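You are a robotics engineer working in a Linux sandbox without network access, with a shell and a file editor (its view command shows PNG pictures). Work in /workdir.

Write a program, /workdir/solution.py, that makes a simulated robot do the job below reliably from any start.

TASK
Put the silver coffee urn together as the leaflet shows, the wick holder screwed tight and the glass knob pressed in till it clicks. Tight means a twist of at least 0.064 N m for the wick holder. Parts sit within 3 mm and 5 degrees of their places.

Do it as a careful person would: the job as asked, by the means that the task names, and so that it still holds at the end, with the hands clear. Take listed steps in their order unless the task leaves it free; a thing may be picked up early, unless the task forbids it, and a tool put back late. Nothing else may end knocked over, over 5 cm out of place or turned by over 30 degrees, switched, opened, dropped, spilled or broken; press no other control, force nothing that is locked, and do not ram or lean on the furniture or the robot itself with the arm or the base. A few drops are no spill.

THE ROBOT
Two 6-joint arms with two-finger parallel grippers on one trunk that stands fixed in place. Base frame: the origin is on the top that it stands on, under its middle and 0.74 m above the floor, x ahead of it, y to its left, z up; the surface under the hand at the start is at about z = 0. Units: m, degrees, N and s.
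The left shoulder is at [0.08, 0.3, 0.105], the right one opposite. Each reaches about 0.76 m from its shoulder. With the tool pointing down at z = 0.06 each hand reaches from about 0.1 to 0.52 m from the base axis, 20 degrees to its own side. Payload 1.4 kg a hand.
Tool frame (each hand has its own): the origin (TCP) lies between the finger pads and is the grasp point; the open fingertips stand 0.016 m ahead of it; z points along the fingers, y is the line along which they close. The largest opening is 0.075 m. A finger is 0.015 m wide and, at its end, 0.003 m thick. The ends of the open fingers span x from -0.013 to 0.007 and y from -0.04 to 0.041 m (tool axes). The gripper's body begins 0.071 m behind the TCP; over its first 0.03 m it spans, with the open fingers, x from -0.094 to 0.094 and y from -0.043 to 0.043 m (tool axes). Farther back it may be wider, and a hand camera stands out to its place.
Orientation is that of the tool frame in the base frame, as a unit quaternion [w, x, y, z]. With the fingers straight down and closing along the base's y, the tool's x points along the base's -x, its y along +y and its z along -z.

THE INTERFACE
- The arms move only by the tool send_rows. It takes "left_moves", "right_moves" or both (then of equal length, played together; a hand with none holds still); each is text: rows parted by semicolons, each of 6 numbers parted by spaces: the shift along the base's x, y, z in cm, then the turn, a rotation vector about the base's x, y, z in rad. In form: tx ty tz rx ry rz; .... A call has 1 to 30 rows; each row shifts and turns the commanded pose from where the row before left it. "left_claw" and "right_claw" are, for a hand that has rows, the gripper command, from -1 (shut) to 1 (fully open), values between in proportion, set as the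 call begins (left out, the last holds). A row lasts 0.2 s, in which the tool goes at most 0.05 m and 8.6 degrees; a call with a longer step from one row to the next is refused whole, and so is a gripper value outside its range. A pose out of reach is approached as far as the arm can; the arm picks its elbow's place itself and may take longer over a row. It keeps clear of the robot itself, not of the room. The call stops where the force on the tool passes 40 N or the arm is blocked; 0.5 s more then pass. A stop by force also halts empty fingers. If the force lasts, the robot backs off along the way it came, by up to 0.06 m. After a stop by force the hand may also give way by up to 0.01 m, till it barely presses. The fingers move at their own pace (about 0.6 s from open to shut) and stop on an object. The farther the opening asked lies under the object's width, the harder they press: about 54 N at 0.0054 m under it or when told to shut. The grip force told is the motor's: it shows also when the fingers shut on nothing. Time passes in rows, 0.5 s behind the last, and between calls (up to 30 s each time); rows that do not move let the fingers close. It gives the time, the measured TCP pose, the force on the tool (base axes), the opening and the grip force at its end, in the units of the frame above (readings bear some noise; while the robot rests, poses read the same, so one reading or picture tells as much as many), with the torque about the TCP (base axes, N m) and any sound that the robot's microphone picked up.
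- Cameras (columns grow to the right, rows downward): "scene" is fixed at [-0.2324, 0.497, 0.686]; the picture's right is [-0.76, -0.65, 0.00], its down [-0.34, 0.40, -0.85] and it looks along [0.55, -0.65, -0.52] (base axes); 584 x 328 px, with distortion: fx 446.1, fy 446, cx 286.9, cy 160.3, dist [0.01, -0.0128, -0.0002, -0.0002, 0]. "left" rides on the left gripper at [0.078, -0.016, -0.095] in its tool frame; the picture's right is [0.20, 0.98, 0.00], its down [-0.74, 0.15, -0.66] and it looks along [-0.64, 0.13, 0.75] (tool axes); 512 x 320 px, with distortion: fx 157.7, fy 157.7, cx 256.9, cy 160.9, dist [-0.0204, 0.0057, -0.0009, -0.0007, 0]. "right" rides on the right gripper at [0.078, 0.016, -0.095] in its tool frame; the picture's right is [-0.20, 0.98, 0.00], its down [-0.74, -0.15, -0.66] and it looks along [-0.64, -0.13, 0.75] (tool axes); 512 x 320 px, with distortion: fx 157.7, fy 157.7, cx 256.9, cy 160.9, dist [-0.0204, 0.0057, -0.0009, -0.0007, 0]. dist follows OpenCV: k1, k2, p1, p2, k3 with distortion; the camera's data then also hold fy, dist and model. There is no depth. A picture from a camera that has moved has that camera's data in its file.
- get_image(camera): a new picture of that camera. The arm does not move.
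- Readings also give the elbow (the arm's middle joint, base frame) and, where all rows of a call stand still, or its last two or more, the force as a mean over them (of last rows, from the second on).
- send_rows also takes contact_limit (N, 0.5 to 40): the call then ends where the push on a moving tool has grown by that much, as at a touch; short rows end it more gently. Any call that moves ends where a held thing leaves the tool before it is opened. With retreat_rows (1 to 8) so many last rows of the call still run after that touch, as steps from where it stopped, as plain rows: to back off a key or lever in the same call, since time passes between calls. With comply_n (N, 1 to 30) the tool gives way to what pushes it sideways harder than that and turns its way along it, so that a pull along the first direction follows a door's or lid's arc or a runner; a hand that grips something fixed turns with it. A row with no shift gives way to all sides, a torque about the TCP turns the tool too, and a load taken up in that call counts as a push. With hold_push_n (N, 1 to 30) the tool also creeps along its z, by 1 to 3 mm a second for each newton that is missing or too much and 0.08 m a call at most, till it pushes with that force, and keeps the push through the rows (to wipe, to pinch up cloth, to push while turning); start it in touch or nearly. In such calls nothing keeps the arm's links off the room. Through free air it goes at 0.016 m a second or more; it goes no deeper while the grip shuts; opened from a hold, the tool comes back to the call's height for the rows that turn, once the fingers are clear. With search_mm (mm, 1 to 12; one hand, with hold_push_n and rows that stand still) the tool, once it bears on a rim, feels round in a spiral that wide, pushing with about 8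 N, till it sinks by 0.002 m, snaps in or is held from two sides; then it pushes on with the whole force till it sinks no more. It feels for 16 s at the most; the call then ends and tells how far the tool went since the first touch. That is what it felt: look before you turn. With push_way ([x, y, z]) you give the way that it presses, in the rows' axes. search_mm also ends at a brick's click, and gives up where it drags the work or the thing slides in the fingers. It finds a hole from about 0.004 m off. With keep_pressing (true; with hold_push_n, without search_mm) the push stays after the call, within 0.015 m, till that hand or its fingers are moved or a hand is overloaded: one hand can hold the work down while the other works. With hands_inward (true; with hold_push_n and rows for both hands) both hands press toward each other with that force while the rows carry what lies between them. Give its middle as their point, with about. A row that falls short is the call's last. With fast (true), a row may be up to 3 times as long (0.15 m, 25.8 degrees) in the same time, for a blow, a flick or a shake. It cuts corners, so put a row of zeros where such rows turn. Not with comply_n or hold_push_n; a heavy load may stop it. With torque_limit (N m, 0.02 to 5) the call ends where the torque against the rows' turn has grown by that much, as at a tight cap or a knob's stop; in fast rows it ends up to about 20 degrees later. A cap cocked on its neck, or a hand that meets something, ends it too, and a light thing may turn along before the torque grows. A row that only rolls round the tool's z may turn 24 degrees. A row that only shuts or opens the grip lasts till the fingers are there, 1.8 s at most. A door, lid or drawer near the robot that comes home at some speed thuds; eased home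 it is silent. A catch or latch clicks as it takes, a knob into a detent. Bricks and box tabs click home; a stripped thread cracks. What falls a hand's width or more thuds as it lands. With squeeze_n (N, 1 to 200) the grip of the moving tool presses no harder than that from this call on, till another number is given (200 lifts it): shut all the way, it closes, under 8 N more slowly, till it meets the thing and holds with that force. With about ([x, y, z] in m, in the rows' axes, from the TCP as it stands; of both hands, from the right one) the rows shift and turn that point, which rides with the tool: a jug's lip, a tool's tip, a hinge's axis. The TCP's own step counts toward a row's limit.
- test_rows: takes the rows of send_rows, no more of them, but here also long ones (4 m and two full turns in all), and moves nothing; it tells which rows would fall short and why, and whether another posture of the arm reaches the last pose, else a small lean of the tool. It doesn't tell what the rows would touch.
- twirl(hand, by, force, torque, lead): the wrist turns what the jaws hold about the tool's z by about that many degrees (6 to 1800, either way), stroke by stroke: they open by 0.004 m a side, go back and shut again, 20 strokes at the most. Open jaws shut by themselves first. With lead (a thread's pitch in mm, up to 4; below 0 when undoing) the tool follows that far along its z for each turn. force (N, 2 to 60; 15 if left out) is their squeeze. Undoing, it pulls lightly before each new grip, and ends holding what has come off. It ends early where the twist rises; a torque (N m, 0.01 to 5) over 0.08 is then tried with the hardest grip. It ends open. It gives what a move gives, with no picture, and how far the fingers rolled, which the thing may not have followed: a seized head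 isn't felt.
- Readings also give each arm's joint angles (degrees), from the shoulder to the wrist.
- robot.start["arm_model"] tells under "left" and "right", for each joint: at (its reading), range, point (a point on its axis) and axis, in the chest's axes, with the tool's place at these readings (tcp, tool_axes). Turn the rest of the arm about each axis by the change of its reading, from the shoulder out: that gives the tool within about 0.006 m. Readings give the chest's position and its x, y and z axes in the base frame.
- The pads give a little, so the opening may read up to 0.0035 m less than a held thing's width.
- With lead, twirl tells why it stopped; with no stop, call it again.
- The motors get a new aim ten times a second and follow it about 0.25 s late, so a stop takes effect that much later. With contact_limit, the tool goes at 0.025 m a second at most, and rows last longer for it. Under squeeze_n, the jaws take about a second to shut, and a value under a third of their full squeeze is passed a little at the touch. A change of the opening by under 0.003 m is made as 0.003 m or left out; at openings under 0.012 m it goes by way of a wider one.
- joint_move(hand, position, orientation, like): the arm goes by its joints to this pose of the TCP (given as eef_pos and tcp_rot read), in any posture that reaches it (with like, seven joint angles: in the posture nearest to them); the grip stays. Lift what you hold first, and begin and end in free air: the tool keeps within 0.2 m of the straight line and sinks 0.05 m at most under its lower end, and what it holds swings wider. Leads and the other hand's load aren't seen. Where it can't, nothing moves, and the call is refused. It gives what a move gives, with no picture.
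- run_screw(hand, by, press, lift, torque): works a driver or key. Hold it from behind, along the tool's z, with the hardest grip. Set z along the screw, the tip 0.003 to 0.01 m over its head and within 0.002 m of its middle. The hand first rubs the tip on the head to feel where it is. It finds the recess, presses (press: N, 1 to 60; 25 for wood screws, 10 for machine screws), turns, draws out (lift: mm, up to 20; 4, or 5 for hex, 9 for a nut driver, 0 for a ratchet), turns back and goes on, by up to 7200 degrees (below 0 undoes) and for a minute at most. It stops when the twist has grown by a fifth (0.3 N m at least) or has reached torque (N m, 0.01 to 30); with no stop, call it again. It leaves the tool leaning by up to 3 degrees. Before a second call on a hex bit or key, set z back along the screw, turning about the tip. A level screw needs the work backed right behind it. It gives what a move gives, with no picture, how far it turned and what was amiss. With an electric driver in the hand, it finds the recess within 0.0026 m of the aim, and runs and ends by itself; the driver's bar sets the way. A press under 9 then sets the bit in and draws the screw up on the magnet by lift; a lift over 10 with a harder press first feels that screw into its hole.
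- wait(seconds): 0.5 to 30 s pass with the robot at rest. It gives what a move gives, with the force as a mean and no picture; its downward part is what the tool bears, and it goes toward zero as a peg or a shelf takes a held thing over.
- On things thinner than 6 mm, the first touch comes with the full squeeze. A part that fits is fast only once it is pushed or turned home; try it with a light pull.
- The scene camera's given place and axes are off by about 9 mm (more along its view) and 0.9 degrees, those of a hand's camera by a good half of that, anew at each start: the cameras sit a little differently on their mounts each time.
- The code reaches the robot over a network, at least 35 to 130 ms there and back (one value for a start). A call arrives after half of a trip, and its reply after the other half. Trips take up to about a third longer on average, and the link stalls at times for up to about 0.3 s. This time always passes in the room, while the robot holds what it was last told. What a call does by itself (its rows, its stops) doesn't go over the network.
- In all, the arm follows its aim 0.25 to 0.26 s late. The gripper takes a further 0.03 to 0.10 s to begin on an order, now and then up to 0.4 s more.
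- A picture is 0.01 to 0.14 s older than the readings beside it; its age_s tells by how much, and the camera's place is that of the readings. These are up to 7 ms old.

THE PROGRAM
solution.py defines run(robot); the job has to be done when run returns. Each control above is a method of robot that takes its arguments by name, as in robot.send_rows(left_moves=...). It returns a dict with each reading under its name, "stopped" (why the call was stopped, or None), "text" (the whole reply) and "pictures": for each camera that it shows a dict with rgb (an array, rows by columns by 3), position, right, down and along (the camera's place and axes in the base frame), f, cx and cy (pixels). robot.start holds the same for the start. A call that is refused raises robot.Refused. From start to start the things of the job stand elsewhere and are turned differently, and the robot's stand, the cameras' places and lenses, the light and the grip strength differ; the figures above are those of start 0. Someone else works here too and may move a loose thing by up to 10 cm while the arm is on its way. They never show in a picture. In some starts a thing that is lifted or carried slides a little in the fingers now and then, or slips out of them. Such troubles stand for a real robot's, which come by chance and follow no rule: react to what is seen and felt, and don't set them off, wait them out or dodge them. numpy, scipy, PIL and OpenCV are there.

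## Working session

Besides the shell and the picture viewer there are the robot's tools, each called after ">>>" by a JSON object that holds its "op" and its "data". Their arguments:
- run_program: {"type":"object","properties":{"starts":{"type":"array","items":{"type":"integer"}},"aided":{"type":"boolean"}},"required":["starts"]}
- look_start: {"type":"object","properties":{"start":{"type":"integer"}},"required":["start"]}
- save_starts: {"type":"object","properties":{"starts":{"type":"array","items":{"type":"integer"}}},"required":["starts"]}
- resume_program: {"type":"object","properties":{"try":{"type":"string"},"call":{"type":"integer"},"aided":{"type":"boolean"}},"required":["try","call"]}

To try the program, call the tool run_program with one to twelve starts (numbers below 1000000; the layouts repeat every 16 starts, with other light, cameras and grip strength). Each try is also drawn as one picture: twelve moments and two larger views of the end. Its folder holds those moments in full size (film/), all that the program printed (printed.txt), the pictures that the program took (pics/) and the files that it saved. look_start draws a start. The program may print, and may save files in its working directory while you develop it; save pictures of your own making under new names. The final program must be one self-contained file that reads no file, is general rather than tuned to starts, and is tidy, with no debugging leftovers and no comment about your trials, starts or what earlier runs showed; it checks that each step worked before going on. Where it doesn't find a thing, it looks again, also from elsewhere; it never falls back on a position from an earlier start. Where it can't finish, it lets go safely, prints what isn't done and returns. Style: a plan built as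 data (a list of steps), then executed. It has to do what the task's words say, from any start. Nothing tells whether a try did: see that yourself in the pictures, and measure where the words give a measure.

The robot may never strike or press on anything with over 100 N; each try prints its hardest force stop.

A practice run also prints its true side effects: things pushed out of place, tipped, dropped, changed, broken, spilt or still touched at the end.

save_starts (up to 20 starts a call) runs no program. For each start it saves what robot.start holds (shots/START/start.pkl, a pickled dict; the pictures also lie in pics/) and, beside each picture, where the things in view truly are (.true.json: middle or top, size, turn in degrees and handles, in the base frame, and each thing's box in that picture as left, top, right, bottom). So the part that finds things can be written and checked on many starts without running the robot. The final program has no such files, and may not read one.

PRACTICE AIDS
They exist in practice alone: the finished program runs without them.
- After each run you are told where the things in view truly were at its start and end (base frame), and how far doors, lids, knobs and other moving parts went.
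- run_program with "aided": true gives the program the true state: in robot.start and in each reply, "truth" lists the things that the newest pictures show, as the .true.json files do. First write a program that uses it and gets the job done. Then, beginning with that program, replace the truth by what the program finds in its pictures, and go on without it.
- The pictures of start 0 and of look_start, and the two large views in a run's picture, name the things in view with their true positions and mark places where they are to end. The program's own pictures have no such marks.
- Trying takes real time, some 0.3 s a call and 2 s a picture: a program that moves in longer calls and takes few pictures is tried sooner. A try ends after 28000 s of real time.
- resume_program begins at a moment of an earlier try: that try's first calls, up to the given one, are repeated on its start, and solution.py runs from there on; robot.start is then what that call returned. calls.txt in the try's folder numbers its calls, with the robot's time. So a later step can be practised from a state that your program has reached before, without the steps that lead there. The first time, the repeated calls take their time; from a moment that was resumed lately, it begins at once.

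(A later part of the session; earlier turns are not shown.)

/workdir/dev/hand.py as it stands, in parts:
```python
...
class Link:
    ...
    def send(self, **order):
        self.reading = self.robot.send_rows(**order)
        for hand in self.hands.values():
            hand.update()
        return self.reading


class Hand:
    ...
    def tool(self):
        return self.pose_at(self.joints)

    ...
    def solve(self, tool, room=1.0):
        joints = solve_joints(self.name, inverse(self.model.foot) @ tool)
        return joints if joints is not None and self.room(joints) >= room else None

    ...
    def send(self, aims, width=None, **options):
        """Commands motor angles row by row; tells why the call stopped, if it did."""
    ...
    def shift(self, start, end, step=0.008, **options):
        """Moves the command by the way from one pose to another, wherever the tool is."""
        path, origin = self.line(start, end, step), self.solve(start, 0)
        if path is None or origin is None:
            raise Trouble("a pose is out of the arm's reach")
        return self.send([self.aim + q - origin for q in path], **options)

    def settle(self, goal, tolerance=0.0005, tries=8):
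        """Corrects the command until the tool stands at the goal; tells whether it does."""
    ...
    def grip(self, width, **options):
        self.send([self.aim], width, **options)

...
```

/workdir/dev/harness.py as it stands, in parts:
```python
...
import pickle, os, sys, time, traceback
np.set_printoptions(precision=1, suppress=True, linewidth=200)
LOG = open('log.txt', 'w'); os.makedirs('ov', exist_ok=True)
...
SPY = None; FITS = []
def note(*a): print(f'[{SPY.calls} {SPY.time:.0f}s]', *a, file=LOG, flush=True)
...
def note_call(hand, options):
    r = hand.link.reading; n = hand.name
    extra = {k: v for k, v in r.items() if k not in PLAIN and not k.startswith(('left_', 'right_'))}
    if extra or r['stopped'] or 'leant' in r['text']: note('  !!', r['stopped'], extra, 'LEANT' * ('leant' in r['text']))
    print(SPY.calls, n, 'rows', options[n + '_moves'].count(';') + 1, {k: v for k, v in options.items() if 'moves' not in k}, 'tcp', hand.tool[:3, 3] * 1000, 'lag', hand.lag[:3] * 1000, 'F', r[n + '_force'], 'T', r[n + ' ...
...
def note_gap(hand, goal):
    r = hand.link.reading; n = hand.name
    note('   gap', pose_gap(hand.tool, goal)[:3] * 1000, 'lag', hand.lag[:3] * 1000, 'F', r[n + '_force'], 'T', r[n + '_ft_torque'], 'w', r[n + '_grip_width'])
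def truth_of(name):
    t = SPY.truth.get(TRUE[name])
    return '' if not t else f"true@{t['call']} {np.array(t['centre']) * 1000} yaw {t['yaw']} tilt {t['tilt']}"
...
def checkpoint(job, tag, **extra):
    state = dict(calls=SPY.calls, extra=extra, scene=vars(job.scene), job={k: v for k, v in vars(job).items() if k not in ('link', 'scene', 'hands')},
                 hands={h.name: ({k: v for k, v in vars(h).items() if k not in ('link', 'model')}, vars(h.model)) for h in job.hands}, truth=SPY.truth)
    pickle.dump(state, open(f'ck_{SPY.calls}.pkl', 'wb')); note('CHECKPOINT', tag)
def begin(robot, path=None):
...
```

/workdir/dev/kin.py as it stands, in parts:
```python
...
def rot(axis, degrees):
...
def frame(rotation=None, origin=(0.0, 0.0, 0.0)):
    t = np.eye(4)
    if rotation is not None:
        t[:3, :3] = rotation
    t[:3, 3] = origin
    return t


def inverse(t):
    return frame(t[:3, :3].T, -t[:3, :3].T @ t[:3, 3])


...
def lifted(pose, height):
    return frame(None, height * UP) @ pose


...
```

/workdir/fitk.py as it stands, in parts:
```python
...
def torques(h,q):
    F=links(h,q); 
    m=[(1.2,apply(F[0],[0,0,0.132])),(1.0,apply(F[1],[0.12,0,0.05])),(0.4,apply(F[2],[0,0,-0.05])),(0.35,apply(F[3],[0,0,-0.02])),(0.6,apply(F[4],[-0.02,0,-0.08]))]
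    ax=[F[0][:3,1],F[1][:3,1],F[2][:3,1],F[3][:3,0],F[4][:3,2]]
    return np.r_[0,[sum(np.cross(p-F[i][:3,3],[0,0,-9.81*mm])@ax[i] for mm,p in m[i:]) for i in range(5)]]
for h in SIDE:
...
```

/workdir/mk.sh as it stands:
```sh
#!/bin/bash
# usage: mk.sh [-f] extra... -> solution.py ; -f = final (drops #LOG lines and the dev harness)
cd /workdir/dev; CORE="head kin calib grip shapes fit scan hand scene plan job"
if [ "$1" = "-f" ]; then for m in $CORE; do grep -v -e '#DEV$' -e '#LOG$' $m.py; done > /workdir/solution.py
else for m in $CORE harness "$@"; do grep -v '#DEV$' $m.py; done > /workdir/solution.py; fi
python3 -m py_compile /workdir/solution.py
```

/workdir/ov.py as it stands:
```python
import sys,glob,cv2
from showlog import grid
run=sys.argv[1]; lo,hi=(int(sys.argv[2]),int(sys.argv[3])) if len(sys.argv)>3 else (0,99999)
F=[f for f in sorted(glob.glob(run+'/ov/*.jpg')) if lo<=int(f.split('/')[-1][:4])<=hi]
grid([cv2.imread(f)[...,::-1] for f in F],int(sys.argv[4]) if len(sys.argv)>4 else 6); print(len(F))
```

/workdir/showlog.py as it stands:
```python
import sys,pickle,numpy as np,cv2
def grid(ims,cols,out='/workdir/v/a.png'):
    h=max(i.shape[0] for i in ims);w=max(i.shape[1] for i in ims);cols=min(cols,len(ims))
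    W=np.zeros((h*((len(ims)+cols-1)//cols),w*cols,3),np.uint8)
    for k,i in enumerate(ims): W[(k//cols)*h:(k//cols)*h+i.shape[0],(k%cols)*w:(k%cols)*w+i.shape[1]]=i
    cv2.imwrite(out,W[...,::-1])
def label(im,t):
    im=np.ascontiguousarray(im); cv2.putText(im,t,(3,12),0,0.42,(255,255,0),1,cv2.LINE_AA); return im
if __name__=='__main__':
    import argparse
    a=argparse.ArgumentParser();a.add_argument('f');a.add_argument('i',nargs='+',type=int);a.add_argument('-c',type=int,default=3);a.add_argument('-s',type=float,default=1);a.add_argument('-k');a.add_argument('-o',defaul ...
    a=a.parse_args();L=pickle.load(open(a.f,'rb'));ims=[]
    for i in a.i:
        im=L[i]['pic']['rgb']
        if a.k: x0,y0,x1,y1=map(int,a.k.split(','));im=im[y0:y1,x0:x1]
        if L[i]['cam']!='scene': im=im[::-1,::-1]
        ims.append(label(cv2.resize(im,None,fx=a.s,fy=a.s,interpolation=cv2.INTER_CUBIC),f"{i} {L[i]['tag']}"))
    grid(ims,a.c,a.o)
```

```bash
cd /workdir && cut -c1-230 runs/009_start3/log.txt | sed 's/true@[0-9]*//' ; python3 ov.py runs/009_start3
```

```text
[1 1s]   !! None {"left joints allow a turn about the tool's z of": [120.0, -120.0]} 
[3 2s]   !! None {"left joints allow a turn about the tool's z of": [120.0, -120.0]} 
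[5 4s]   !! None {"left joints allow a turn about the tool's z of": [100.0, -140.0]} 
[7 6s]   !! None {"left joints allow a turn about the tool's z of": [120.0, -140.0]} 
[9 7s]   !! None {"left joints allow a turn about the tool's z of": [130.0, -130.0]} 
[11 9s]   !! None {"left joints allow a turn about the tool's z of": [130.0, -130.0]} 
[13 11s]   !! None {"left joints allow a turn about the tool's z of": [130.0, -120.0]} 
[15 12s]   !! None {"left joints allow a turn about the tool's z of": [140.0, -110.0]} 
[17 14s]   !! None {"left joints allow a turn about the tool's z of": [120.0, -120.0]} 
[19 16s]   !! None {"left joints allow a turn about the tool's z of": [150.0, -90.0]} 
[21 18s]   !! None {"left joints allow a turn about the tool's z of": [190.0, -60.0]} 
[23 20s]   !! None {"left joints allow a turn about the tool's z of": [150.0, -100.0]} 
[25 22s]   !! None {"left joints allow a turn about the tool's z of": [120.0, -140.0]} 
[27 24s]   !! None {"left joints allow a turn about the tool's z of": [80.0, -170.0]} 
[29 26s]   !! None {"left joints allow a turn about the tool's z of": [90.0, -160.0]} 
[31 27s]   !! None {"left joints allow a turn about the tool's z of": [120.0, -120.0]} 
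[33 29s]   !! None {"left joints allow a turn about the tool's z of": [130.0, -110.0]} 
[35 31s]   !! None {"left joints allow a turn about the tool's z of": [120.0, -120.0]} 
[37 34s]   !! None {"left joints allow a turn about the tool's z of": [130.0, -120.0]} 
[39 36s]   !! None {"left joints allow a turn about the tool's z of": [130.0, -130.0]} 
[40 37s]   !! None {"right joints allow a turn about the tool's z of": [120.0, -120.0]} 
[42 38s]   !! None {"right joints allow a turn about the tool's z of": [120.0, -120.0]} 
[44 40s]   !! None {"right joints allow a turn about the tool's z of": [140.0, -100.0]} 
[46 41s]   !! None {"right joints allow a turn about the tool's z of": [140.0, -110.0]} 
[48 43s]   !! None {"right joints allow a turn about the tool's z of": [130.0, -130.0]} 
[50 44s]   !! None {"right joints allow a turn about the tool's z of": [130.0, -130.0]} 
[52 46s]   !! None {"right joints allow a turn about the tool's z of": [120.0, -130.0]} 
[54 48s]   !! None {"right joints allow a turn about the tool's z of": [110.0, -140.0]} 
[56 50s]   !! None {"right joints allow a turn about the tool's z of": [120.0, -120.0]} 
[58 52s]   !! None {"right joints allow a turn about the tool's z of": [90.0, -150.0]} 
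[60 53s]   !! None {"right joints allow a turn about the tool's z of": [60.0, -190.0]} 
[62 56s]   !! None {"right joints allow a turn about the tool's z of": [100.0, -150.0]} 
[64 58s]   !! None {"right joints allow a turn about the tool's z of": [140.0, -120.0]} 
[66 59s]   !! None {"right joints allow a turn about the tool's z of": [170.0, -80.0]} 
[68 61s]   !! None {"right joints allow a turn about the tool's z of": [160.0, -90.0]} 
[70 63s]   !! None {"right joints allow a turn about the tool's z of": [120.0, -120.0]} 
[72 65s]   !! None {"right joints allow a turn about the tool's z of": [110.0, -130.0]} 
[74 67s]   !! None {"right joints allow a turn about the tool's z of": [120.0, -120.0]} 
[76 69s]   !! None {"right joints allow a turn about the tool's z of": [120.0, -130.0]} 
[78 72s]   !! None {"right joints allow a turn about the tool's z of": [130.0, -130.0]} 
[78 72s] calibrated {'left': 21972, 'right': 20358}
[78 72s] search plinth [np.float64(0.6), np.float64(0.6), np.float64(0.6), np.float64(0.59), np.float64(0.32)] 0.6 [251.1  94.   -1.1] 1.5
[78 72s] search pot [np.float64(0.63), np.float64(0.2), np.float64(0.2), np.float64(0.1), np.float64(0.28)] 0.63 [348.8 320.9   6.6] 0.9
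[78 72s] search stand [np.float64(0.62), np.float64(0.22), np.float64(0.16), np.float64(0.14), np.float64(0.16)] 0.62 [197.1 345.6   7.8] 0.5
[78 72s] search lid [np.float64(0.82), np.float64(0.23), np.float64(0.26), np.float64(0.19), np.float64(0.23)] 0.82 [345.2 -84.3   7.5] 1.0
[78 72s] search basket [np.float64(0.61), np.float64(0.3), np.float64(0.31), np.float64(0.28), np.float64(0.23)] 0.61 [239.5 -99.6   8.4] 0.8
[78 72s] search spreader [np.float64(0.83), np.float64(0.27), np.float64(0.28), np.float64(0.25), np.float64(0.25)] 0.83 [ 243.5 -198.8    8.8] 1.1
[78 72s] search burner [np.float64(0.59), np.float64(0.16), np.float64(0.15), np.float64(0.13), np.float64(0.15)] 0.59 [217.6 235.2   8.4] 2.2
[78 72s] search stem [np.float64(0.74), np.float64(0.74), np.float64(0.22), np.float64(0.24), np.float64(0.31)] 0.74 [ 360.9 -229.1    8.4] 1.0
[78 72s] search wick holder [np.float64(0.69), np.float64(0.2), np.float64(0.23), np.float64(0.2)] 0.69 [309.7 216.2   7.4] 2.1
[78 72s] search knob [np.float64(0.43), np.float64(0.3), np.float64(0.41), np.float64(0.2), np.float64(0.2)] 0.45 [ 318.2 -162.2    7.6] 11.0
[78 72s]   plinth [251.3  94.    5.9] tilt 1.5  [262.  94.   7.] yaw -22.0 tilt 0
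[78 72s]   pot [349.5 320.7  50. ] tilt 0.9  [360. 336.  52.] yaw -180.0 tilt 0
[78 72s]   stand [197.3 345.4  38.8] tilt 0.5  [208. 345.  39.] yaw 100.0 tilt 0
[78 72s]   lid [345.5 -84.3  23.9] tilt 1.0  [355. -85.  25.] yaw -90.0 tilt 0
[78 72s]   basket [239.6 -99.8  24.4] tilt 0.8  [ 249. -100.   24.] yaw -81.0 tilt 0
[78 72s]   spreader [ 243.6 -198.8   15.3] tilt 1.1  [ 253. -199.   15.] yaw 14.0 tilt 0
[78 72s]   burner [218.2 235.1  23.4] tilt 2.2  [229. 235.  23.] yaw -18.0 tilt 0
[78 72s]   stem [ 361.6 -229.3   53.4] tilt 1.0  [ 370. -230.   53.] yaw -90.0 tilt 0
[78 72s]   wick holder [310.1 216.2  17.9] tilt 2.1  [321. 216.  19.] yaw -166.0 tilt 0
[78 72s]   knob [ 318.9 -159.9   20.3] tilt 11.0  [ 328. -161.   22.] yaw 34.0 tilt 0
[78 72s] CHECKPOINT survey
[79 87s]   !! None {"right joints allow a turn about the tool's z of": [120.0, -130.0]} 
[80 89s]   !! None {"left joints allow a turn about the tool's z of": [180.0, -80.0]} 
[82 93s]   !! None {"left joints allow a turn about the tool's z of": [70.0, -180.0]} 
[83 93s] inspect burner score 0.50 [49. 47.] at [217.8 235.6   8.8] tilt 1.5 moved [0.2 0.4 0.4] [ 0.8 -1.  15.4]  [229. 235.  23.] yaw -18.0 tilt 0
[83 93s] grasp burner left 4.5 [-22.6  -7.5 133.1  55.9   0.2  -3.7] pitch 0.0
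[84 96s]   !! None {"left joints allow a turn about the tool's z of": [120.0, -130.0]} 
[85 98s]   !! None {"left joints allow a turn about the tool's z of": [120.0, -130.0]} 
[86 98s] hover burner score 0.51 [51.] at [218.4 235.4   8.9] tilt 1.2 moved [ 0.6 -0.2  0.1] [-0.1 -0.3 -0. ]  [229. 235.  23.] yaw -18.0 tilt 0
[87 98s]   !! None {"left joints allow a turn about the tool's z of": [120.0, -130.0]} 
[88 100s]   !! None {"left joints allow a turn about the tool's z of": [120.0, -130.0]} 
[89 101s]   !! None {"left joints allow a turn about the tool's z of": [120.0, -130.0]} 
[90 102s]   !! None {"left joints allow a turn about the tool's z of": [120.0, -130.0]} 
[91 103s]   !! None {"left joints allow a turn about the tool's z of": [120.0, -130.0]} 
[92 105s]   !! None {"left joints allow a turn about the tool's z of": [120.0, -130.0]} 
[93 105s] held burner score 0.51 [51.] at [-1.6 -0.1 25.1] tilt 178.4 moved [-1.  -0.1  0.8] [-0.  -1.5  0. ] 
[93 105s] placing burner 2.56 [-42.6  14.8 109.3  57.3  -0.6  25.5]
[94 107s]   !! None {"left joints allow a turn about the tool's z of": [150.0, -90.0]} 
[95 108s]   !! None {"left joints allow a turn about the tool's z of": [150.0, -90.0]} 
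[96 108s] held burner score 0.68 [68.] at [-1.6 -0.2 25.8] tilt 178.0 moved [ 0.  -0.1  0.7] [ 0.8 -0.2  0. ] 
[96 108s] base plinth score 0.64 [64.] at [251.7  94.5  -0.9] tilt 0.9 moved [0.6 0.5 0.3] [ 0.2 -0.6 -0. ]  [262.  94.   7.] yaw -22.0 tilt 0
[97 109s]   !! None {"left joints allow a turn about the tool's z of": [150.0, -90.0]} 
[98 109s] held burner score 0.69 [69.] at [-1.7 -0.2 25.9] tilt 177.9 moved [-0.1 -0.   0.1] [0.3 0.1 0. ] 
[98 109s] base plinth score 0.63 [63.] at [251.7  94.4  -0.7] tilt 0.8 moved [ 0.  -0.1  0.2] [-0.  -0.1  0. ]  [262.  94.   7.] yaw -22.0 tilt 0
[98 109s] CHECKPOINT burner brought
[99 110s]   !! None {"left joints allow a turn about the tool's z of": [150.0, -90.0]} 
[100 110s]   !! None {"left joints allow a turn about the tool's z of": [150.0, -90.0]} 
[101 111s]   !! None {"left joints allow a turn about the tool's z of": [150.0, -90.0]} 
[101 111s]    gap [-0.1  0.4  8.2] lag [ 0.5  0.2 -1.1] F [-1.2, 1.3, -0.8] T [-0.01, -0.03, 0.02] w 0.0422
[102 112s]   !! None {"left joints allow a turn about the tool's z of": [150.0, -90.0]} 
[102 112s]    gap [ 0.1 -0.1  7.6] lag [ 0.6 -0.3  0.4] F [-0.2, 1.3, -0.4] T [0.0, 0.03, -0.02] w 0.0422
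[103 114s]   !! None {"left joints allow a turn about the tool's z of": [150.0, -90.0]} 
[103 114s]    gap [-0.  -0.2  5.4] lag [ 0.6 -0.5  0.4] F [0.3, -1.1, 0.5] T [0.0, 0.05, -0.02] w 0.0422
[104 115s]   !! None {"left joints allow a turn about the tool's z of": [150.0, -90.0]} 
[104 115s]    gap [ 0.  -0.6  3.2] lag [ 0.7 -0.9  0.1] F [0.4, 0.2, 0.9] T [0.01, 0.05, -0.01] w 0.0422
[105 116s]   !! None {"left joints allow a turn about the tool's z of": [150.0, -90.0]} 
[105 116s]    gap [-0.2 -0.6  2. ] lag [ 0.4 -0.9  0.9] F [0.1, 0.0, 0.5] T [-0.02, 0.06, -0.04] w 0.0422
[106 117s]   !! None {"left joints allow a turn about the tool's z of": [150.0, -90.0]} 
[106 117s]    gap [-0.  -0.8 -0.2] lag [ 0.9 -0.8  0.7] F [0.7, -0.7, 1.1] T [-0.04, -0.07, -0.02] w 0.0422
[107 118s]   !! None {"left joints allow a turn about the tool's z of": [150.0, -90.0]} 
[107 118s]    gap [-0.  -0.9 -0.2] lag [ 0.8 -1.   2.7] F [1.1, -0.7, 2.2] T [0.01, 0.02, 0.01] w 0.0422
[108 119s]   !! None {"left joints allow a turn about the tool's z of": [150.0, -90.0]} 
[108 119s]    gap [-0.1 -1.3 -0.4] lag [ 0.7 -1.3  4.5] F [1.3, 0.3, 4.4] T [0.0, -0.01, -0.02] w 0.0422
[109 120s]   !! None {"left joints allow a turn about the tool's z of": [150.0, -90.0]} 
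[110 122s]   !! None {"left joints allow a turn about the tool's z of": [150.0, -90.0]} 
[111 123s]   !! None {"left joints allow a turn about the tool's z of": [170.0, -70.0]} 
[113 127s]   !! None {"left joints allow a turn about the tool's z of": [70.0, -170.0]} 
[114 127s] inspect burner score 0.49 [46. 45.] at [251.3  94.1   7.2] tilt 0.9 moved [0.4 0.4 3.3] [ 0.8 -0.3 -3.2]  [261.  94.  23.] yaw -9.0 tilt 0
[114 127s] SEAT burner on plinth [-0.4 -0.3  7.9] tilt 1.3  [261.  94.  23.] yaw -9.0 tilt 0 | true@114 [262.  94.   7.] yaw -22.0 tilt 0
[114 127s] CHECKPOINT burner
[115 129s]   !! None {"left joints allow a turn about the tool's z of": [70.0, -180.0]} 
[117 133s]   !! None {"left joints allow a turn about the tool's z of": [170.0, -70.0]} 
[118 133s] inspect wick holder score 0.66 [60. 63.] at [309.8 216.8   8.7] tilt 0.8 moved [0.1 0.6 1.2] [ 0.6 -1.3 -0.3]  [321. 216.  19.] yaw -166.0 tilt 0
[118 133s] grasp wick holder left 4.24 [-19.8  12.  113.9  54.9   0.2 -10.7] pitch 0.0
[119 137s]   !! None {"left joints allow a turn about the tool's z of": [110.0, -140.0]} 
[120 138s]   !! None {"left joints allow a turn about the tool's z of": [110.0, -140.0]} 
[121 138s] hover wick holder score 0.55 [55.] at [309.6 216.7   8.6] tilt 0.9 moved [-0.1 -0.1 -0.1] [-0.1  0.1  0. ]  [321. 216.  19.] yaw -166.0 tilt 0
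[122 139s]   !! None {"left joints allow a turn about the tool's z of": [110.0, -140.0]} 
[123 140s]   !! None {"left joints allow a turn about the tool's z of": [110.0, -140.0]} 
[124 140s]   !! None {"left joints allow a turn about the tool's z of": [110.0, -140.0]} 
[125 142s]   !! None {"left joints allow a turn about the tool's z of": [110.0, -140.0]} 
[126 143s]   !! None {"left joints allow a turn about the tool's z of": [110.0, -140.0]} 
[127 144s]   !! None {"left joints allow a turn about the tool's z of": [110.0, -140.0]} 
[128 144s]   !! None {"left joints allow a turn about the tool's z of": [110.0, -140.0]} 
[129 145s]   !! None {"left joints allow a turn about the tool's z of": [110.0, -140.0]} 
[130 147s]   !! None {"left joints allow a turn about the tool's z of": [110.0, -140.0]} 
[131 148s]   !! None {"left joints allow a turn about the tool's z of": [110.0, -140.0]} 
[132 148s] held wick holder score 0.48 [48.] at [-1.2 -0.  18.9] tilt 179.3 moved [-0.8 -0.   0.8] [ 0.7 -0.2  0. ] 
[132 148s] placing wick holder 1.65 [-47.7  13.8 107.1  59.5   0.6  -3. ]
[133 150s]   !! None {"left joints allow a turn about the tool's z of": [120.0, -130.0]} 
[134 151s]   !! None {"left joints allow a turn about the tool's z of": [120.0, -130.0]} 
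[135 151s] held wick holder score 0.52 [52.] at [-1.5 -0.2 20. ] tilt 178.7 moved [-0.3 -0.2  1.1] [ 0.6 -0.1  0. ] 
[135 151s] base burner score 0.50 [50.] at [252.1  93.2   7.4] tilt 0.8 moved [ 0.7 -0.9  0.2] [-0. -0. -0.]  [261.  94.  23.] yaw -9.0 tilt 0
[136 152s]   !! None {"left joints allow a turn about the tool's z of": [120.0, -130.0]} 
[137 152s] held wick holder score 0.46 [46.] at [-1.8 -0.2 20.4] tilt 178.9 moved [-0.3 -0.   0.4] [-0.2  0.  -0. ] 
[137 152s] base burner score 0.55 [55.] at [252.1  92.7   7.5] tilt 0.9 moved [ 0.1 -0.5  0.1] [ 0.  -0.1 -0. ]  [261.  94.  23.] yaw -9.0 tilt 0
[137 152s] CHECKPOINT wick brought
[138 153s]   !! None {"left joints allow a turn about the tool's z of": [120.0, -130.0]} 
[139 154s]   !! None {"left joints allow a turn about the tool's z of": [120.0, -130.0]} 
[140 155s]   !! None {"left joints allow a turn about the tool's z of": [120.0, -130.0]} 
[141 156s]   !! None {"left joints allow a turn about the tool's z of": [120.0, -130.0]} 
[142 157s]   !! None {"left joints allow a turn about the tool's z of": [120.0, -130.0]} 
[143 158s]   !! None {"left joints allow a turn about the tool's z of": [120.0, -130.0]} 
[143 158s]    gap [-0.  -0.2 11.5] lag [ 0.3 -1.3 -0.7] F [0.3, -0.5, 0.0] T [0.01, -0.01, 0.0] w 0.025
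[144 159s]   !! None {"left joints allow a turn about the tool's z of": [120.0, -130.0]} 
[144 159s]    gap [-0.3  0.5  9.8] lag [ 0.  -0.6 -0.4] F [1.5, -1.3, 0.8] T [0.07, 0.0, 0.02] w 0.025
[145 160s]   !! None {"left joints allow a turn about the tool's z of": [120.0, -130.0]} 
[145 160s]    gap [ 0.1 -0.1  8.6] lag [ 0.1 -1.5  0.4] F [-0.1, 0.1, 0.7] T [0.01, -0.01, 0.03] w 0.025
[146 161s]   !! None {"left joints allow a turn about the tool's z of": [120.0, -130.0]} 
[146 161s]    gap [-0.2  0.5  6.4] lag [ 0.1 -0.7  0.2] F [-0.4, -0.3, 0.7] T [0.02, 0.01, 0.05] w 0.025
[147 162s]   !! None {"left joints allow a turn about the tool's z of": [120.0, -130.0]} 
[147 162s]    gap [0.1 0.6 4.9] lag [ 0.4 -0.6  0.7] F [0.8, -0.3, 0.9] T [0.01, -0.02, 0.02] w 0.025
[148 163s]   !! None {"left joints allow a turn about the tool's z of": [120.0, -130.0]} 
[148 163s]    gap [0.1 0.3 4.5] lag [ 0.3 -0.9  2.3] F [0.5, -0.7, 3.9] T [0.02, 0.05, -0.02] w 0.025
[149 164s]   !! None {"left joints allow a turn about the tool's z of": [120.0, -130.0]} 
[149 164s]    gap [0.1 0.3 4.4] lag [ 0.4 -0.9  4.2] F [1.0, -2.9, 4.9] T [0.03, 0.11, 0.03] w 0.025
[149 164s] CHECKPOINT wick lowered
18
```

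View /workdir/v/a.png

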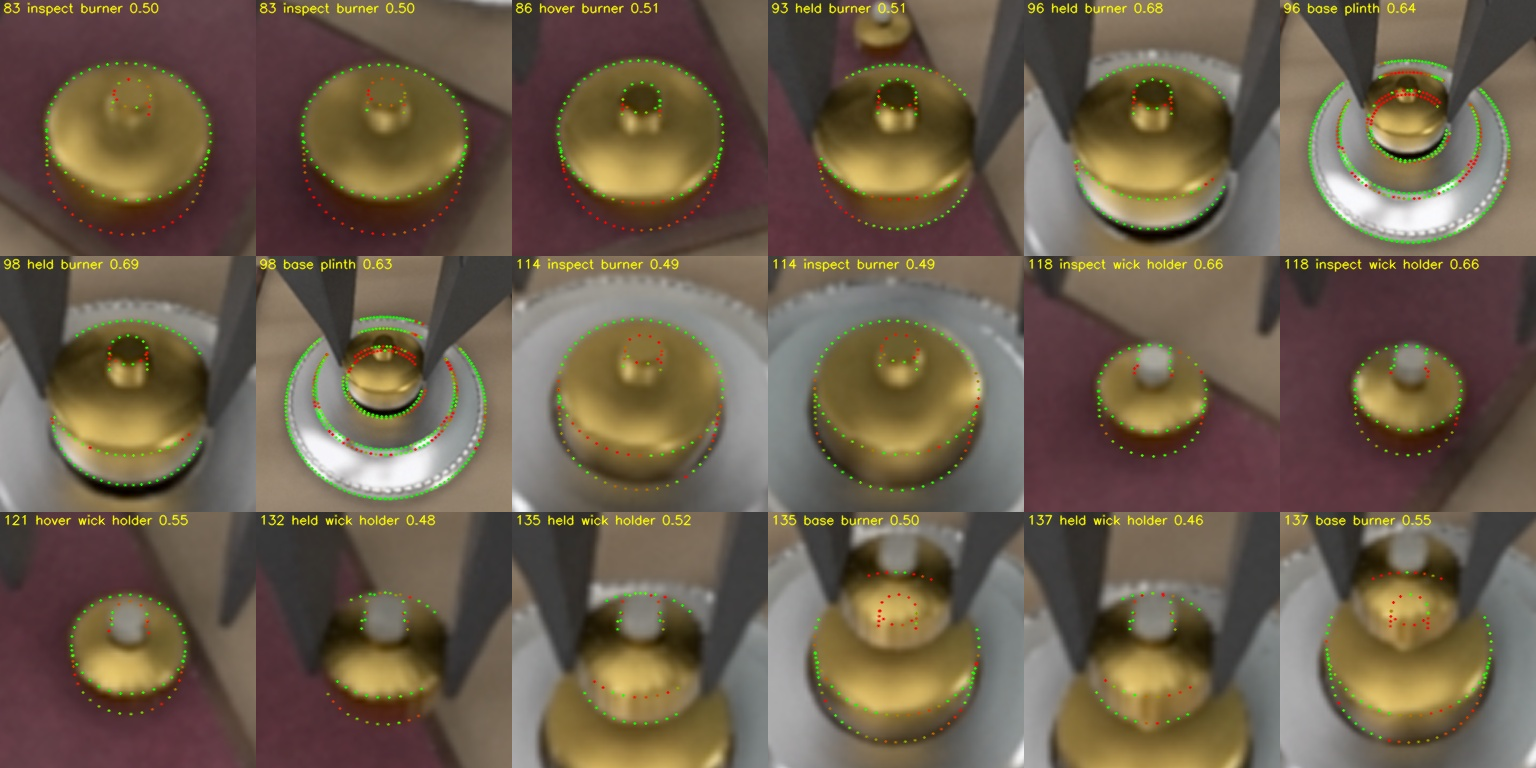

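```bash
cd /workdir && sed -i "s/not k.startswith(('left_', 'right_'))}/not k.startswith(('left_', 'right_')) and 'allow a turn' not in k}/; s/np.set_printoptions(precision=1, suppress=True, linewidth=200)/np.set_printoptions(precision=1, suppress=True, linewidth=200, legacy='1.25')/" dev/harness.py && cat > dev/x2.py <<'E'
def peek(hand, names):
    r = SPY.get_image(camera='scene'); note('      ', *[truth_of(n) for n in names])
def run(robot):
    job, ex = begin(robot, '/workdir/runs/009_start3/ck_149.pkl')
    hand = job.hands[0]; axis = hand.tool @ hand.hold; axis = frame(None, axis[:3, 3])
    def about(T, a, dz=0): return lifted(axis @ frame(rot('z', a)) @ inverse(axis) @ T, dz)
    T0 = hand.tool
    def turn(a, b, dz=0, **kw):
        A = np.linspace(a, b, int(abs(b - a) / 5) + 1); q0 = hand.solve(about(T0, a))
        return hand.send([hand.aim + hand.solve(about(T0, x, dz * k / (len(A) - 1))) - q0 for k, x in list(enumerate(A))[1:]], **kw)
    a = 0
    for stroke in range(3):
        while a > -60:
            turn(a, a - 30, -0.0003); a -= 30; note(a); note_gap(hand, about(T0, a)); peek(hand, ['wick holder', 'burner', 'plinth'])
        hand.settle(hand.tool); hand.grip(0.036); z = hand.tool[2, 3] - T0[2, 3]
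        turn(a, 60); a = 60; hand.settle(about(T0, a, z)); hand.grip(0.0); note('regrip'); hand.shift(about(T0, a), about(T0, a, -0.006)); note_gap(hand, about(T0, a))
    checkpoint(job, 'x')
E
./mk.sh x2 && echo ok
```

```text
ok
```

>>> {"op": "resume_program", "data": {"try": "runs/009_start3", "call": 149, "aided": true}}

```text
start 3: the program ran to its end; ended at 217 s after 41 calls; force stops 0; side effects: urn wick is still touched; picture: runs/010_start3/film.png
truly, at the start (base frame, m): urn plinth middle [0.262, 0.094, 0.007], turned -22.0 degrees; spirit burner middle [0.229, 0.235, 0.023], turned -18.0 degrees; urn stand middle [0.208, 0.345, 0.039], turned 100.0 degrees; urn pot middle [0.36, 0.336, 0.052], turned -180.0 degrees; pump stem middle [0.37, -0.23, 0.053], turned -90.0 degrees; coffee basket middle [0.249, -0.1, 0.024], turned -81.0 degrees; spreader plate middle [0.253, -0.199, 0.015], turned 14.0 degrees; urn lid middle [0.355, -0.085, 0.025], turned -90.0 degrees; wick holder middle [0.321, 0.216, 0.019], turned -166.0 degrees; glass knob middle [0.328, -0.161, 0.022], turned 34.0 degrees; pot board middle [0.305, 0.315, 0.004], turned -90.0 degrees; folded t-shirt middle [0.565, -0.36, 0.031], turned 91.0 degrees; folded t-shirt middle [0.555, -0.364, 0.01], turned 89.0 degrees; basket board middle [0.305, -0.145, 0.004], turned -90.0 degrees; sailboat t-shirt middle [0.296, -0.497, 0.032], its own corners (two of the hem, then the upper outer ends) [[0.3, -0.576, 0.001], [0.292, -0.504, 0.001], [0.394, -0.448, 0.001], [0.219, -0.552, 0.001]], the middle of its top edge [0.318, -0.413, 0.005], 21% lying open; napkin holder middle [0.558, 0.47, 0.011], turned -90.0 degrees
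truly, at the end (base frame, m): urn plinth middle [0.262, 0.094, 0.007], turned -22.0 degrees; spirit burner middle [0.262, 0.093, 0.023], turned -11.0 degrees; urn stand middle [0.208, 0.345, 0.039], turned 100.0 degrees; urn pot middle [0.36, 0.336, 0.052], turned -180.0 degrees; pump stem middle [0.37, -0.23, 0.053], turned -90.0 degrees; spreader plate middle [0.253, -0.199, 0.015], turned 14.0 degrees; urn lid middle [0.355, -0.085, 0.025], turned -90.0 degrees; wick holder middle [0.262, 0.093, 0.043], turned -119.0 degrees; glass knob middle [0.328, -0.161, 0.022], turned 34.0 degrees; sailboat t-shirt middle [0.296, -0.497, 0.032], its own corners (two of the hem, then the upper outer ends) [[0.3, -0.576, 0.001], [0.292, -0.504, 0.001], [0.394, -0.448, 0.001], [0.219, -0.552, 0.001]], the middle of its top edge [0.318, -0.413, 0.005], 21% lying open; pot board middle [0.305, 0.315, 0.004], turned -90.0 degrees; basket board middle [0.305, -0.145, 0.004], turned -90.0 degrees; urn leaflet middle [0.561, 0.082, 0.133], turned -83.0 degrees; folded t-shirt middle [0.565, -0.36, 0.031], turned 91.0 degrees; folded t-shirt middle [0.555, -0.364, 0.01], turned 89.0 degrees
```

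```bash
cd /workdir && sed 's/true@[0-9]*//g' runs/010_start3/log.txt | cut -c1-200; head -3 runs/010_start3/calls.txt; tail -2 runs/010_start3/calls.txt
```

```text
[150 166s] -30
[150 166s]    gap [-0.1  0.4 -0.3] lag [-0.3 -1.2  4.4] F [2.1, -0.7, 4.3] T [-0.03, 0.13, 0.08] w 0.025
[151 166s]         [261.  94.  44.] yaw 145.0 tilt 1  [262.  94.  23.] yaw -10.0 tilt 1  [262.  94.   7.] yaw -22.0 tilt 0
[152 168s] -60
[152 168s]    gap [-0.5  0.8 -0.4] lag [-0.6 -0.9  4.5] F [1.0, -0.1, 3.9] T [0.04, 0.05, 0.12] w 0.025
[153 168s]         [261.  94.  44.] yaw 115.0 tilt 1  [262.  94.  24.] yaw -10.0 tilt 1  [262.  94.   7.] yaw -22.0 tilt 0
[159 179s] regrip
[160 180s]    gap [-0.1  0.6 -2.5] lag [-1.   0.2  3.2] F [1.6, -1.6, 4.0] T [0.03, 0.02, 0.01] w 0.0242
[161 181s] 30
[161 181s]    gap [ 0.2  1.7 -3. ] lag [-1.   0.9  3.3] F [-0.9, 0.8, 2.5] T [0.02, 0.03, 0.07] w 0.0242
[162 181s]         [262.  94.  43.] yaw 86.0 tilt 0  [262.  94.  23.] yaw -10.0 tilt 0  [262.  94.   7.] yaw -22.0 tilt 0
[163 183s] 0
[163 183s]    gap [-0.4  1.1 -2.8] lag [-1.1  0.5  3.8] F [3.0, 0.3, 4.6] T [-0.12, 0.09, 0.08] w 0.0242
[164 183s]         [262.  93.  44.] yaw 56.0 tilt 1  [262.  93.  23.] yaw -11.0 tilt 1  [262.  94.   7.] yaw -22.0 tilt 0
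[165 185s] -30
[165 185s]    gap [-0.5  1.6 -3. ] lag [-0.7  0.7  4.2] F [1.7, -2.4, 4.1] T [0.0, 0.05, 0.08] w 0.0242
[166 185s]         [262.  94.  44.] yaw 27.0 tilt 1  [262.  94.  23.] yaw -12.0 tilt 1  [262.  94.   7.] yaw -22.0 tilt 0
[167 187s] -60
[167 187s]    gap [-0.7  1.9 -2.9] lag [-0.9  0.6  4.5] F [1.9, -1.8, 4.4] T [0.08, 0.11, 0.08] w 0.0242
[168 187s]         [261.  94.  44.] yaw -3.0 tilt 2  [262.  94.  24.] yaw -13.0 tilt 2  [262.  94.   7.] yaw -22.0 tilt 0
[173 197s] regrip
[174 198s]    gap [ 0.3  0.6 -5.2] lag [0.3 1.2 2.6] F [1.9, -2.3, 4.2] T [0.01, 0.0, 0.04] w 0.0245
[175 199s] 30
[175 199s]    gap [ 0.3  1.  -5.6] lag [-0.5  0.8  3. ] F [-0.9, 2.3, 2.4] T [0.13, 0.05, 0.05] w 0.0245
[176 199s]         [262.  93.  43.] yaw -33.0 tilt 0  [262.  93.  23.] yaw -12.0 tilt 0  [262.  94.   7.] yaw -22.0 tilt 0
[177 201s] 0
[177 201s]    gap [ 0.3  0.6 -5.3] lag [-0.1  0.5  3.7] F [-1.5, 1.9, 1.1] T [-0.01, -0.05, 0.09] w 0.0245
[178 201s]         [262.  93.  43.] yaw -63.0 tilt 0  [262.  93.  23.] yaw -13.0 tilt 0  [262.  94.   7.] yaw -22.0 tilt 0
[179 203s] -30
[179 203s]    gap [-0.2  0.5 -5.7] lag [-0.1  0.   3.9] F [1.9, -3.3, 5.4] T [0.05, 0.13, 0.08] w 0.0244
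[180 203s]         [261.  93.  43.] yaw -93.0 tilt 1  [262.  93.  23.] yaw -13.0 tilt 1  [262.  94.   7.] yaw -22.0 tilt 0
[181 205s] -60
[181 205s]    gap [-0.4  0.8 -5.5] lag [-0.2  0.1  4.2] F [1.4, -1.7, 4.9] T [0.02, 0.1, 0.06] w 0.0245
[182 205s]         [261.  93.  43.] yaw -123.0 tilt 1  [262.  93.  24.] yaw -14.0 tilt 1  [262.  94.   7.] yaw -22.0 tilt 0
[189 216s] regrip
[190 217s]    gap [-0.8 -0.  -6.3] lag [0.1 1.2 2.4] F [2.9, -1.2, 5.6] T [0.05, 0.02, -0.02] w 0.025
[190 217s] CHECKPOINT x
1 1.4 s send_rows
2 1.5 s get_image
3 2.4 s send_rows
189 216.1 s send_rows
190 216.9 s send_rows
```

```bash
cd /workdir && sed -n 1,22p runs/010_start3/moves.txt | cut -c1-200; ls runs/010_start3
```

```text
150 left rows 6 {} tcp [251.7  94.7  52. ] lag [-0.3 -1.2  4.4] F [2.1, -0.7, 4.3] T [-0.03, 0.13, 0.08] w 0.025 29.1
152 left rows 6 {} tcp [252.2  95.1  51.9] lag [-0.6 -0.9  4.5] F [1.0, -0.1, 3.9] T [0.04, 0.05, 0.12] w 0.025 29.6
154 left rows 1 {'left_claw': -0.040000000000000036} tcp [251.8  95.8  49.4] lag [-0.8 -0.1  2. ] F [-0.1, 0.9, 0.7] T [0.03, 0.08, 0.05] w 0.0359 0.1
155 left rows 24 {} tcp [250.3  92.4  46.3] lag [ 0.2 -0.7 -1.5] F [-1.7, 2.3, -1.9] T [-0.06, -0.03, -0.06] w 0.0359 0.1
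156 left rows 1 {} tcp [250.1  92.4  47.3] lag [-0.2 -0.8 -2.5] F [-2.4, 2.4, -2.7] T [-0.07, -0.04, -0.04] w 0.0359 0.0
157 left rows 1 {} tcp [249.8  93.   47.8] lag [-0.7 -0.1 -3.6] F [-0.5, -0.1, -1.9] T [-0.01, -0.05, -0.03] w 0.0359 0.0
158 left rows 1 {} tcp [250.5  92.   49.5] lag [-0.5 -0.4 -3.1] F [0.1, 0.3, -0.5] T [-0.07, -0.04, -0.04] w 0.0359 0.0
159 left rows 1 {'left_claw': -1.0} tcp [250.2  92.9  50.2] lag [-0.8  0.4 -2.4] F [2.9, -1.5, 0.1] T [-0.02, -0.01, 0.04] w 0.0242 28.6
160 left rows 1 {} tcp [250.4  92.8  49.8] lag [-1.   0.2  3.2] F [1.6, -1.6, 4.0] T [0.03, 0.02, 0.01] w 0.0242 28.1
161 left rows 6 {} tcp [250.7  94.8  49.4] lag [-1.   0.9  3.3] F [-0.9, 0.8, 2.5] T [0.02, 0.03, 0.07] w 0.0242 28.6
163 left rows 6 {} tcp [250.6  94.9  49.5] lag [-1.1  0.5  3.8] F [3.0, 0.3, 4.6] T [-0.12, 0.09, 0.08] w 0.0242 28.2
165 left rows 6 {} tcp [251.3  96.   49.3] lag [-0.7  0.7  4.2] F [1.7, -2.4, 4.1] T [0.0, 0.05, 0.08] w 0.0242 28.6
167 left rows 6 {} tcp [252.   96.2  49.4] lag [-0.9  0.6  4.5] F [1.9, -1.8, 4.4] T [0.08, 0.11, 0.08] w 0.0242 28.3
169 left rows 1 {'left_claw': -0.040000000000000036} tcp [253.4  94.5  47.7] lag [ 0.7 -1.   2.8] F [-0.3, 1.1, 1.2] T [-0.04, 0.07, -0.02] w 0.0362 0.0
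170 left rows 24 {} tcp [251.9  91.7  43.8] lag [ 1.1 -0.6 -1.7] F [-0.1, 0.3, -0.8] T [0.01, -0.01, -0.07] w 0.0362 0.2
171 left rows 1 {} tcp [249.6  93.6  44.6] lag [-0.6  0.7 -3.7] F [-1.6, 0.4, -0.2] T [-0.03, -0.05, -0.02] w 0.0362 0.0
172 left rows 1 {} tcp [250.6  92.   46.9] lag [-0.1  0.1 -3.5] F [-0.2, -0.3, -0.5] T [-0.01, -0.01, 0.03] w 0.0362 0.1
173 left rows 1 {'left_claw': -1.0} tcp [250.4  93.2  47.5] lag [-0.1  1.6 -3. ] F [-4.8, 2.9, 0.7] T [-0.02, -0.07, 0.01] w 0.0245 28.6
174 left rows 1 {} tcp [250.8  92.8  47.1] lag [0.3 1.2 2.6] F [1.9, -2.3, 4.2] T [0.01, 0.0, 0.04] w 0.0245 28.6
175 left rows 6 {} tcp [250.8  94.1  46.7] lag [-0.5  0.8  3. ] F [-0.9, 2.3, 2.4] T [0.13, 0.05, 0.05] w 0.0245 28.6
177 left rows 6 {} tcp [251.3  94.4  47. ] lag [-0.1  0.5  3.7] F [-1.5, 1.9, 1.1] T [-0.01, -0.05, 0.09] w 0.0245 28.9
179 left rows 6 {} tcp [251.6  94.8  46.6] lag [-0.1  0.   3.9] F [1.9, -3.3, 5.4] T [0.05, 0.13, 0.08] w 0.0244 28.3
calls.txt
ck_190.pkl
film
film.png
log.txt
moves.txt
ov
pics
printed.txt
solution.py
```

```bash
cd /workdir && cat > dev/x2.py <<'E'
def peek(hand, names):
    r = SPY.get_image(camera='scene'); note('      ', *[truth_of(n) for n in names])
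def run(robot):
    job, ex = begin(robot, '/workdir/runs/009_start3/ck_149.pkl')
    hand = job.hands[0]; axis = hand.tool @ hand.hold; axis = frame(None, axis[:3, 3])
    def about(T, a, dz=0): return lifted(axis @ frame(rot('z', a)) @ inverse(axis) @ T, dz)
    T0 = hand.tool
    def turn(a, b, dz=0, **kw):
        A = np.linspace(a, b, int(abs(b - a) / 7.5) + 1); q0 = hand.solve(about(T0, a))
        return hand.send([hand.aim + hand.solve(about(T0, x, dz * k / (len(A) - 1))) - q0 for k, x in list(enumerate(A))[1:]], **kw)
    a = 0
    for stroke in range(6):
        while a > -60:
            turn(a, a - 60, -0.0002); a -= 60; note(a); note_gap(hand, about(T0, a)); peek(hand, ['wick holder', 'burner', 'plinth'])
        z = hand.tool[2, 3] - T0[2, 3]; hand.send([hand.motors]); hand.grip(0.036)
        turn(a, 60); a = 60; hand.settle(about(T0, a, z)); hand.grip(0.0); note('regrip'); hand.shift(about(T0, a), about(T0, a, -0.007)); note_gap(hand, about(T0, a))
    checkpoint(job, 'x')
E
./mk.sh x2 && echo ok
```

```text
ok
```

>>> {"op": "resume_program", "data": {"try": "runs/009_start3", "call": 149, "aided": true}}

```text
start 3: the program ran to its end; ended at 257 s after 76 calls; force stops 0; side effects: urn wick is still touched; picture: runs/011_start3/film.png
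truly, at the start (base frame, m): urn plinth middle [0.262, 0.094, 0.007], turned -22.0 degrees; spirit burner middle [0.229, 0.235, 0.023], turned -18.0 degrees; urn stand middle [0.208, 0.345, 0.039], turned 100.0 degrees; urn pot middle [0.36, 0.336, 0.052], turned -180.0 degrees; pump stem middle [0.37, -0.23, 0.053], turned -90.0 degrees; coffee basket middle [0.249, -0.1, 0.024], turned -81.0 degrees; spreader plate middle [0.253, -0.199, 0.015], turned 14.0 degrees; urn lid middle [0.355, -0.085, 0.025], turned -90.0 degrees; wick holder middle [0.321, 0.216, 0.019], turned -166.0 degrees; glass knob middle [0.328, -0.161, 0.022], turned 34.0 degrees; pot board middle [0.305, 0.315, 0.004], turned -90.0 degrees; folded t-shirt middle [0.565, -0.36, 0.031], turned 91.0 degrees; folded t-shirt middle [0.555, -0.364, 0.01], turned 89.0 degrees; basket board middle [0.305, -0.145, 0.004], turned -90.0 degrees; sailboat t-shirt middle [0.296, -0.497, 0.032], its own corners (two of the hem, then the upper outer ends) [[0.3, -0.576, 0.001], [0.292, -0.504, 0.001], [0.394, -0.448, 0.001], [0.219, -0.552, 0.001]], the middle of its top edge [0.318, -0.413, 0.005], 21% lying open; napkin holder middle [0.558, 0.47, 0.011], turned -90.0 degrees
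truly, at the end (base frame, m): urn plinth middle [0.262, 0.094, 0.007], turned -22.0 degrees; spirit burner middle [0.262, 0.093, 0.023], turned -17.0 degrees; urn stand middle [0.208, 0.345, 0.039], turned 100.0 degrees; urn pot middle [0.36, 0.336, 0.052], turned -180.0 degrees; pump stem middle [0.37, -0.23, 0.053], turned -90.0 degrees; coffee basket middle [0.249, -0.1, 0.024], turned -81.0 degrees; spreader plate middle [0.253, -0.199, 0.015], turned 14.0 degrees; urn lid middle [0.355, -0.085, 0.025], turned -90.0 degrees; wick holder middle [0.262, 0.093, 0.041], turned -122.0 degrees; glass knob middle [0.328, -0.161, 0.022], turned 34.0 degrees; sailboat t-shirt middle [0.296, -0.497, 0.032], its own corners (two of the hem, then the upper outer ends) [[0.3, -0.576, 0.001], [0.292, -0.504, 0.001], [0.394, -0.448, 0.001], [0.219, -0.552, 0.001]], the middle of its top edge [0.318, -0.413, 0.005], 21% lying open; pot board middle [0.305, 0.315, 0.004], turned -90.0 degrees; basket board middle [0.305, -0.145, 0.004], turned -90.0 degrees; urn leaflet middle [0.561, 0.082, 0.133], turned -83.0 degrees; folded t-shirt middle [0.565, -0.36, 0.031], turned 91.0 degrees; folded t-shirt middle [0.555, -0.364, 0.01], turned 89.0 degrees
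```

```bash
cd /workdir && sed 's/true@[0-9]*//g' runs/011_start3/log.txt | cut -c1-150
```

```text
[150 167s] -60
[150 167s]    gap [-0.5  0.8 -0.4] lag [-0.6 -0.9  4.1] F [1.8, -1.4, 3.9] T [0.04, 0.02, 0.1] w 0.025
[151 167s]         [262.  94.  44.] yaw 115.0 tilt 1  [262.  94.  23.] yaw -10.0 tilt 1  [262.  94.   7.] yaw -22.0 tilt 0
[160 178s] regrip
[161 179s]    gap [-0.1  0.7 -0.1] lag [-1.7  1.2  3.7] F [0.6, -0.4, 3.8] T [0.04, 0.0, 0.05] w 0.0242
[162 181s] 0
[162 181s]    gap [-0.1  1.1 -0.2] lag [-2.1  1.7  4. ] F [1.0, -0.8, 4.9] T [-0.06, -0.01, 0.07] w 0.0242
[163 181s]         [262.  93.  44.] yaw 56.0 tilt 1  [262.  93.  23.] yaw -10.0 tilt 1  [262.  94.   7.] yaw -22.0 tilt 0
[164 183s] -60
[164 183s]    gap [-0.1  1.9 -0.5] lag [-1.4  2.6  4. ] F [-1.8, 2.5, 2.3] T [0.04, -0.01, 0.09] w 0.0242
[165 183s]         [261.  93.  44.] yaw -4.0 tilt 2  [262.  93.  24.] yaw -11.0 tilt 2  [262.  94.   7.] yaw -22.0 tilt 0
[174 194s] regrip
[175 195s]    gap [ 0.   0.4 -0.6] lag [-1.4  0.7  4.4] F [0.4, -1.1, 4.6] T [0.05, -0.01, 0.03] w 0.0242
[176 198s] 0
[176 198s]    gap [-0.3  1.  -0.6] lag [-1.8  1.3  5.1] F [-2.1, 2.6, 3.8] T [-0.07, 0.06, 0.09] w 0.0242
[177 198s]         [262.  93.  43.] yaw -65.0 tilt 1  [262.  93.  23.] yaw -11.0 tilt 1  [262.  94.   7.] yaw -22.0 tilt 0
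[178 200s] -60
[178 200s]    gap [-0.7  1.7 -1. ] lag [-1.5  1.9  5.1] F [-2.0, 3.0, 3.2] T [0.0, 0.09, 0.07] w 0.0242
[179 200s]         [261.  94.  43.] yaw -125.0 tilt 1  [262.  94.  24.] yaw -12.0 tilt 1  [262.  94.   7.] yaw -22.0 tilt 0
[186 210s] regrip
[187 210s]    gap [-0.6  0.9 -0.6] lag [-1.3 -0.5  3.5] F [2.4, -2.8, 5.6] T [0.02, -0.02, -0.01] w 0.025
[188 213s] 0
[188 213s]    gap [-0.7  1.5 -0.7] lag [-1.4  0.2  3.9] F [2.7, -2.7, 5.6] T [-0.04, 0.16, 0.02] w 0.025
[189 213s]         [262.  93.  42.] yaw 176.0 tilt 1  [262.  93.  23.] yaw -14.0 tilt 1  [262.  94.   7.] yaw -22.0 tilt 0
[190 215s] -60
[190 215s]    gap [ 0.2  2.7 -1.1] lag [-0.2  1.   3.9] F [-2.0, 0.7, 1.6] T [-0.01, 0.0, 0.09] w 0.025
[191 215s]         [261.  93.  42.] yaw 116.0 tilt 1  [262.  93.  24.] yaw -14.0 tilt 1  [262.  94.   7.] yaw -22.0 tilt 0
[200 226s] regrip
[201 227s]    gap [-0.9  1.3 -2.6] lag [-0.5  0.6  4.7] F [4.0, -2.0, 5.8] T [0.05, -0.04, 0.02] w 0.0242
[202 229s] 0
[202 229s]    gap [-0.9  1.3 -2.9] lag [-0.5  0.9  5. ] F [-1.3, 2.8, 3.8] T [0.0, -0.14, 0.09] w 0.0242
[203 229s]         [262.  93.  42.] yaw 57.0 tilt 0  [262.  93.  23.] yaw -16.0 tilt 0  [262.  94.   7.] yaw -22.0 tilt 0
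[204 231s] -60
[204 231s]    gap [-0.6  1.3 -3.2] lag [0.5 1.  5.2] F [-1.9, 0.1, 4.3] T [0.04, 0.05, 0.09] w 0.0242
[205 231s]         [261.  93.  41.] yaw -3.0 tilt 0  [262.  93.  23.] yaw -17.0 tilt 0  [262.  94.   7.] yaw -22.0 tilt 0
[213 241s] regrip
[214 243s]    gap [-0.9  0.7 -3.4] lag [-1.6  0.5  4. ] F [-3.6, 1.6, 2.1] T [0.02, -0.08, 0.06] w 0.0245
[215 245s] 0
[215 245s]    gap [-0.9  0.9 -3.4] lag [-2.   0.8  4.4] F [-2.9, 5.6, 2.3] T [-0.1, 0.06, -0.03] w 0.0245
[216 245s]         [261.  93.  41.] yaw -63.0 tilt 1  [262.  93.  23.] yaw -17.0 tilt 1  [262.  94.   7.] yaw -22.0 tilt 0
[217 247s] -60
[217 247s]    gap [-0.7  1.3 -4. ] lag [-1.1  0.9  4.2] F [-0.6, 1.0, 2.5] T [0.0, 0.06, 0.09] w 0.0245
[218 247s]         [261.  93.  41.] yaw -123.0 tilt 1  [261.  93.  23.] yaw -17.0 tilt 1  [262.  94.   7.] yaw -22.0 tilt 0
[224 256s] regrip
[225 257s]    gap [-1.1  0.9 -4.1] lag [-1.2 -0.4  3.6] F [2.3, -1.5, 5.9] T [0.16, 0.13, 0.01] w 0.025
[225 257s] CHECKPOINT x
```

```bash
cd /workdir && python3 - <<'E'
s=open('dev/x2.py').read()
s=s.replace("009_start3/ck_149","011_start3/ck_225").replace("axis = hand.tool @ hand.hold; axis = frame(None, axis[:3, 3])","axis = frame(None, (hand.tool @ hand.hold)[:3, 3])")
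s=s.replace("T0 = hand.tool\n","T0 = about(hand.tool, -60)\n").replace("    a = 0\n","    a = 60\n").replace("range(6)","range(5)").replace("turn(a, a - 60, -0.0002); a -= 60","turn(a, a - 40, -0.0002); a -= 40").replace("note('regrip');","note('regrip');").replace("note_gap(hand, about(T0, a))\n    checkpoint(job, 'x')","note_gap(hand, about(T0, a)); checkpoint(job, 'x')")
open('dev/x2.py','w').write(s)
E
./mk.sh x2
```

```text
(no output)
```

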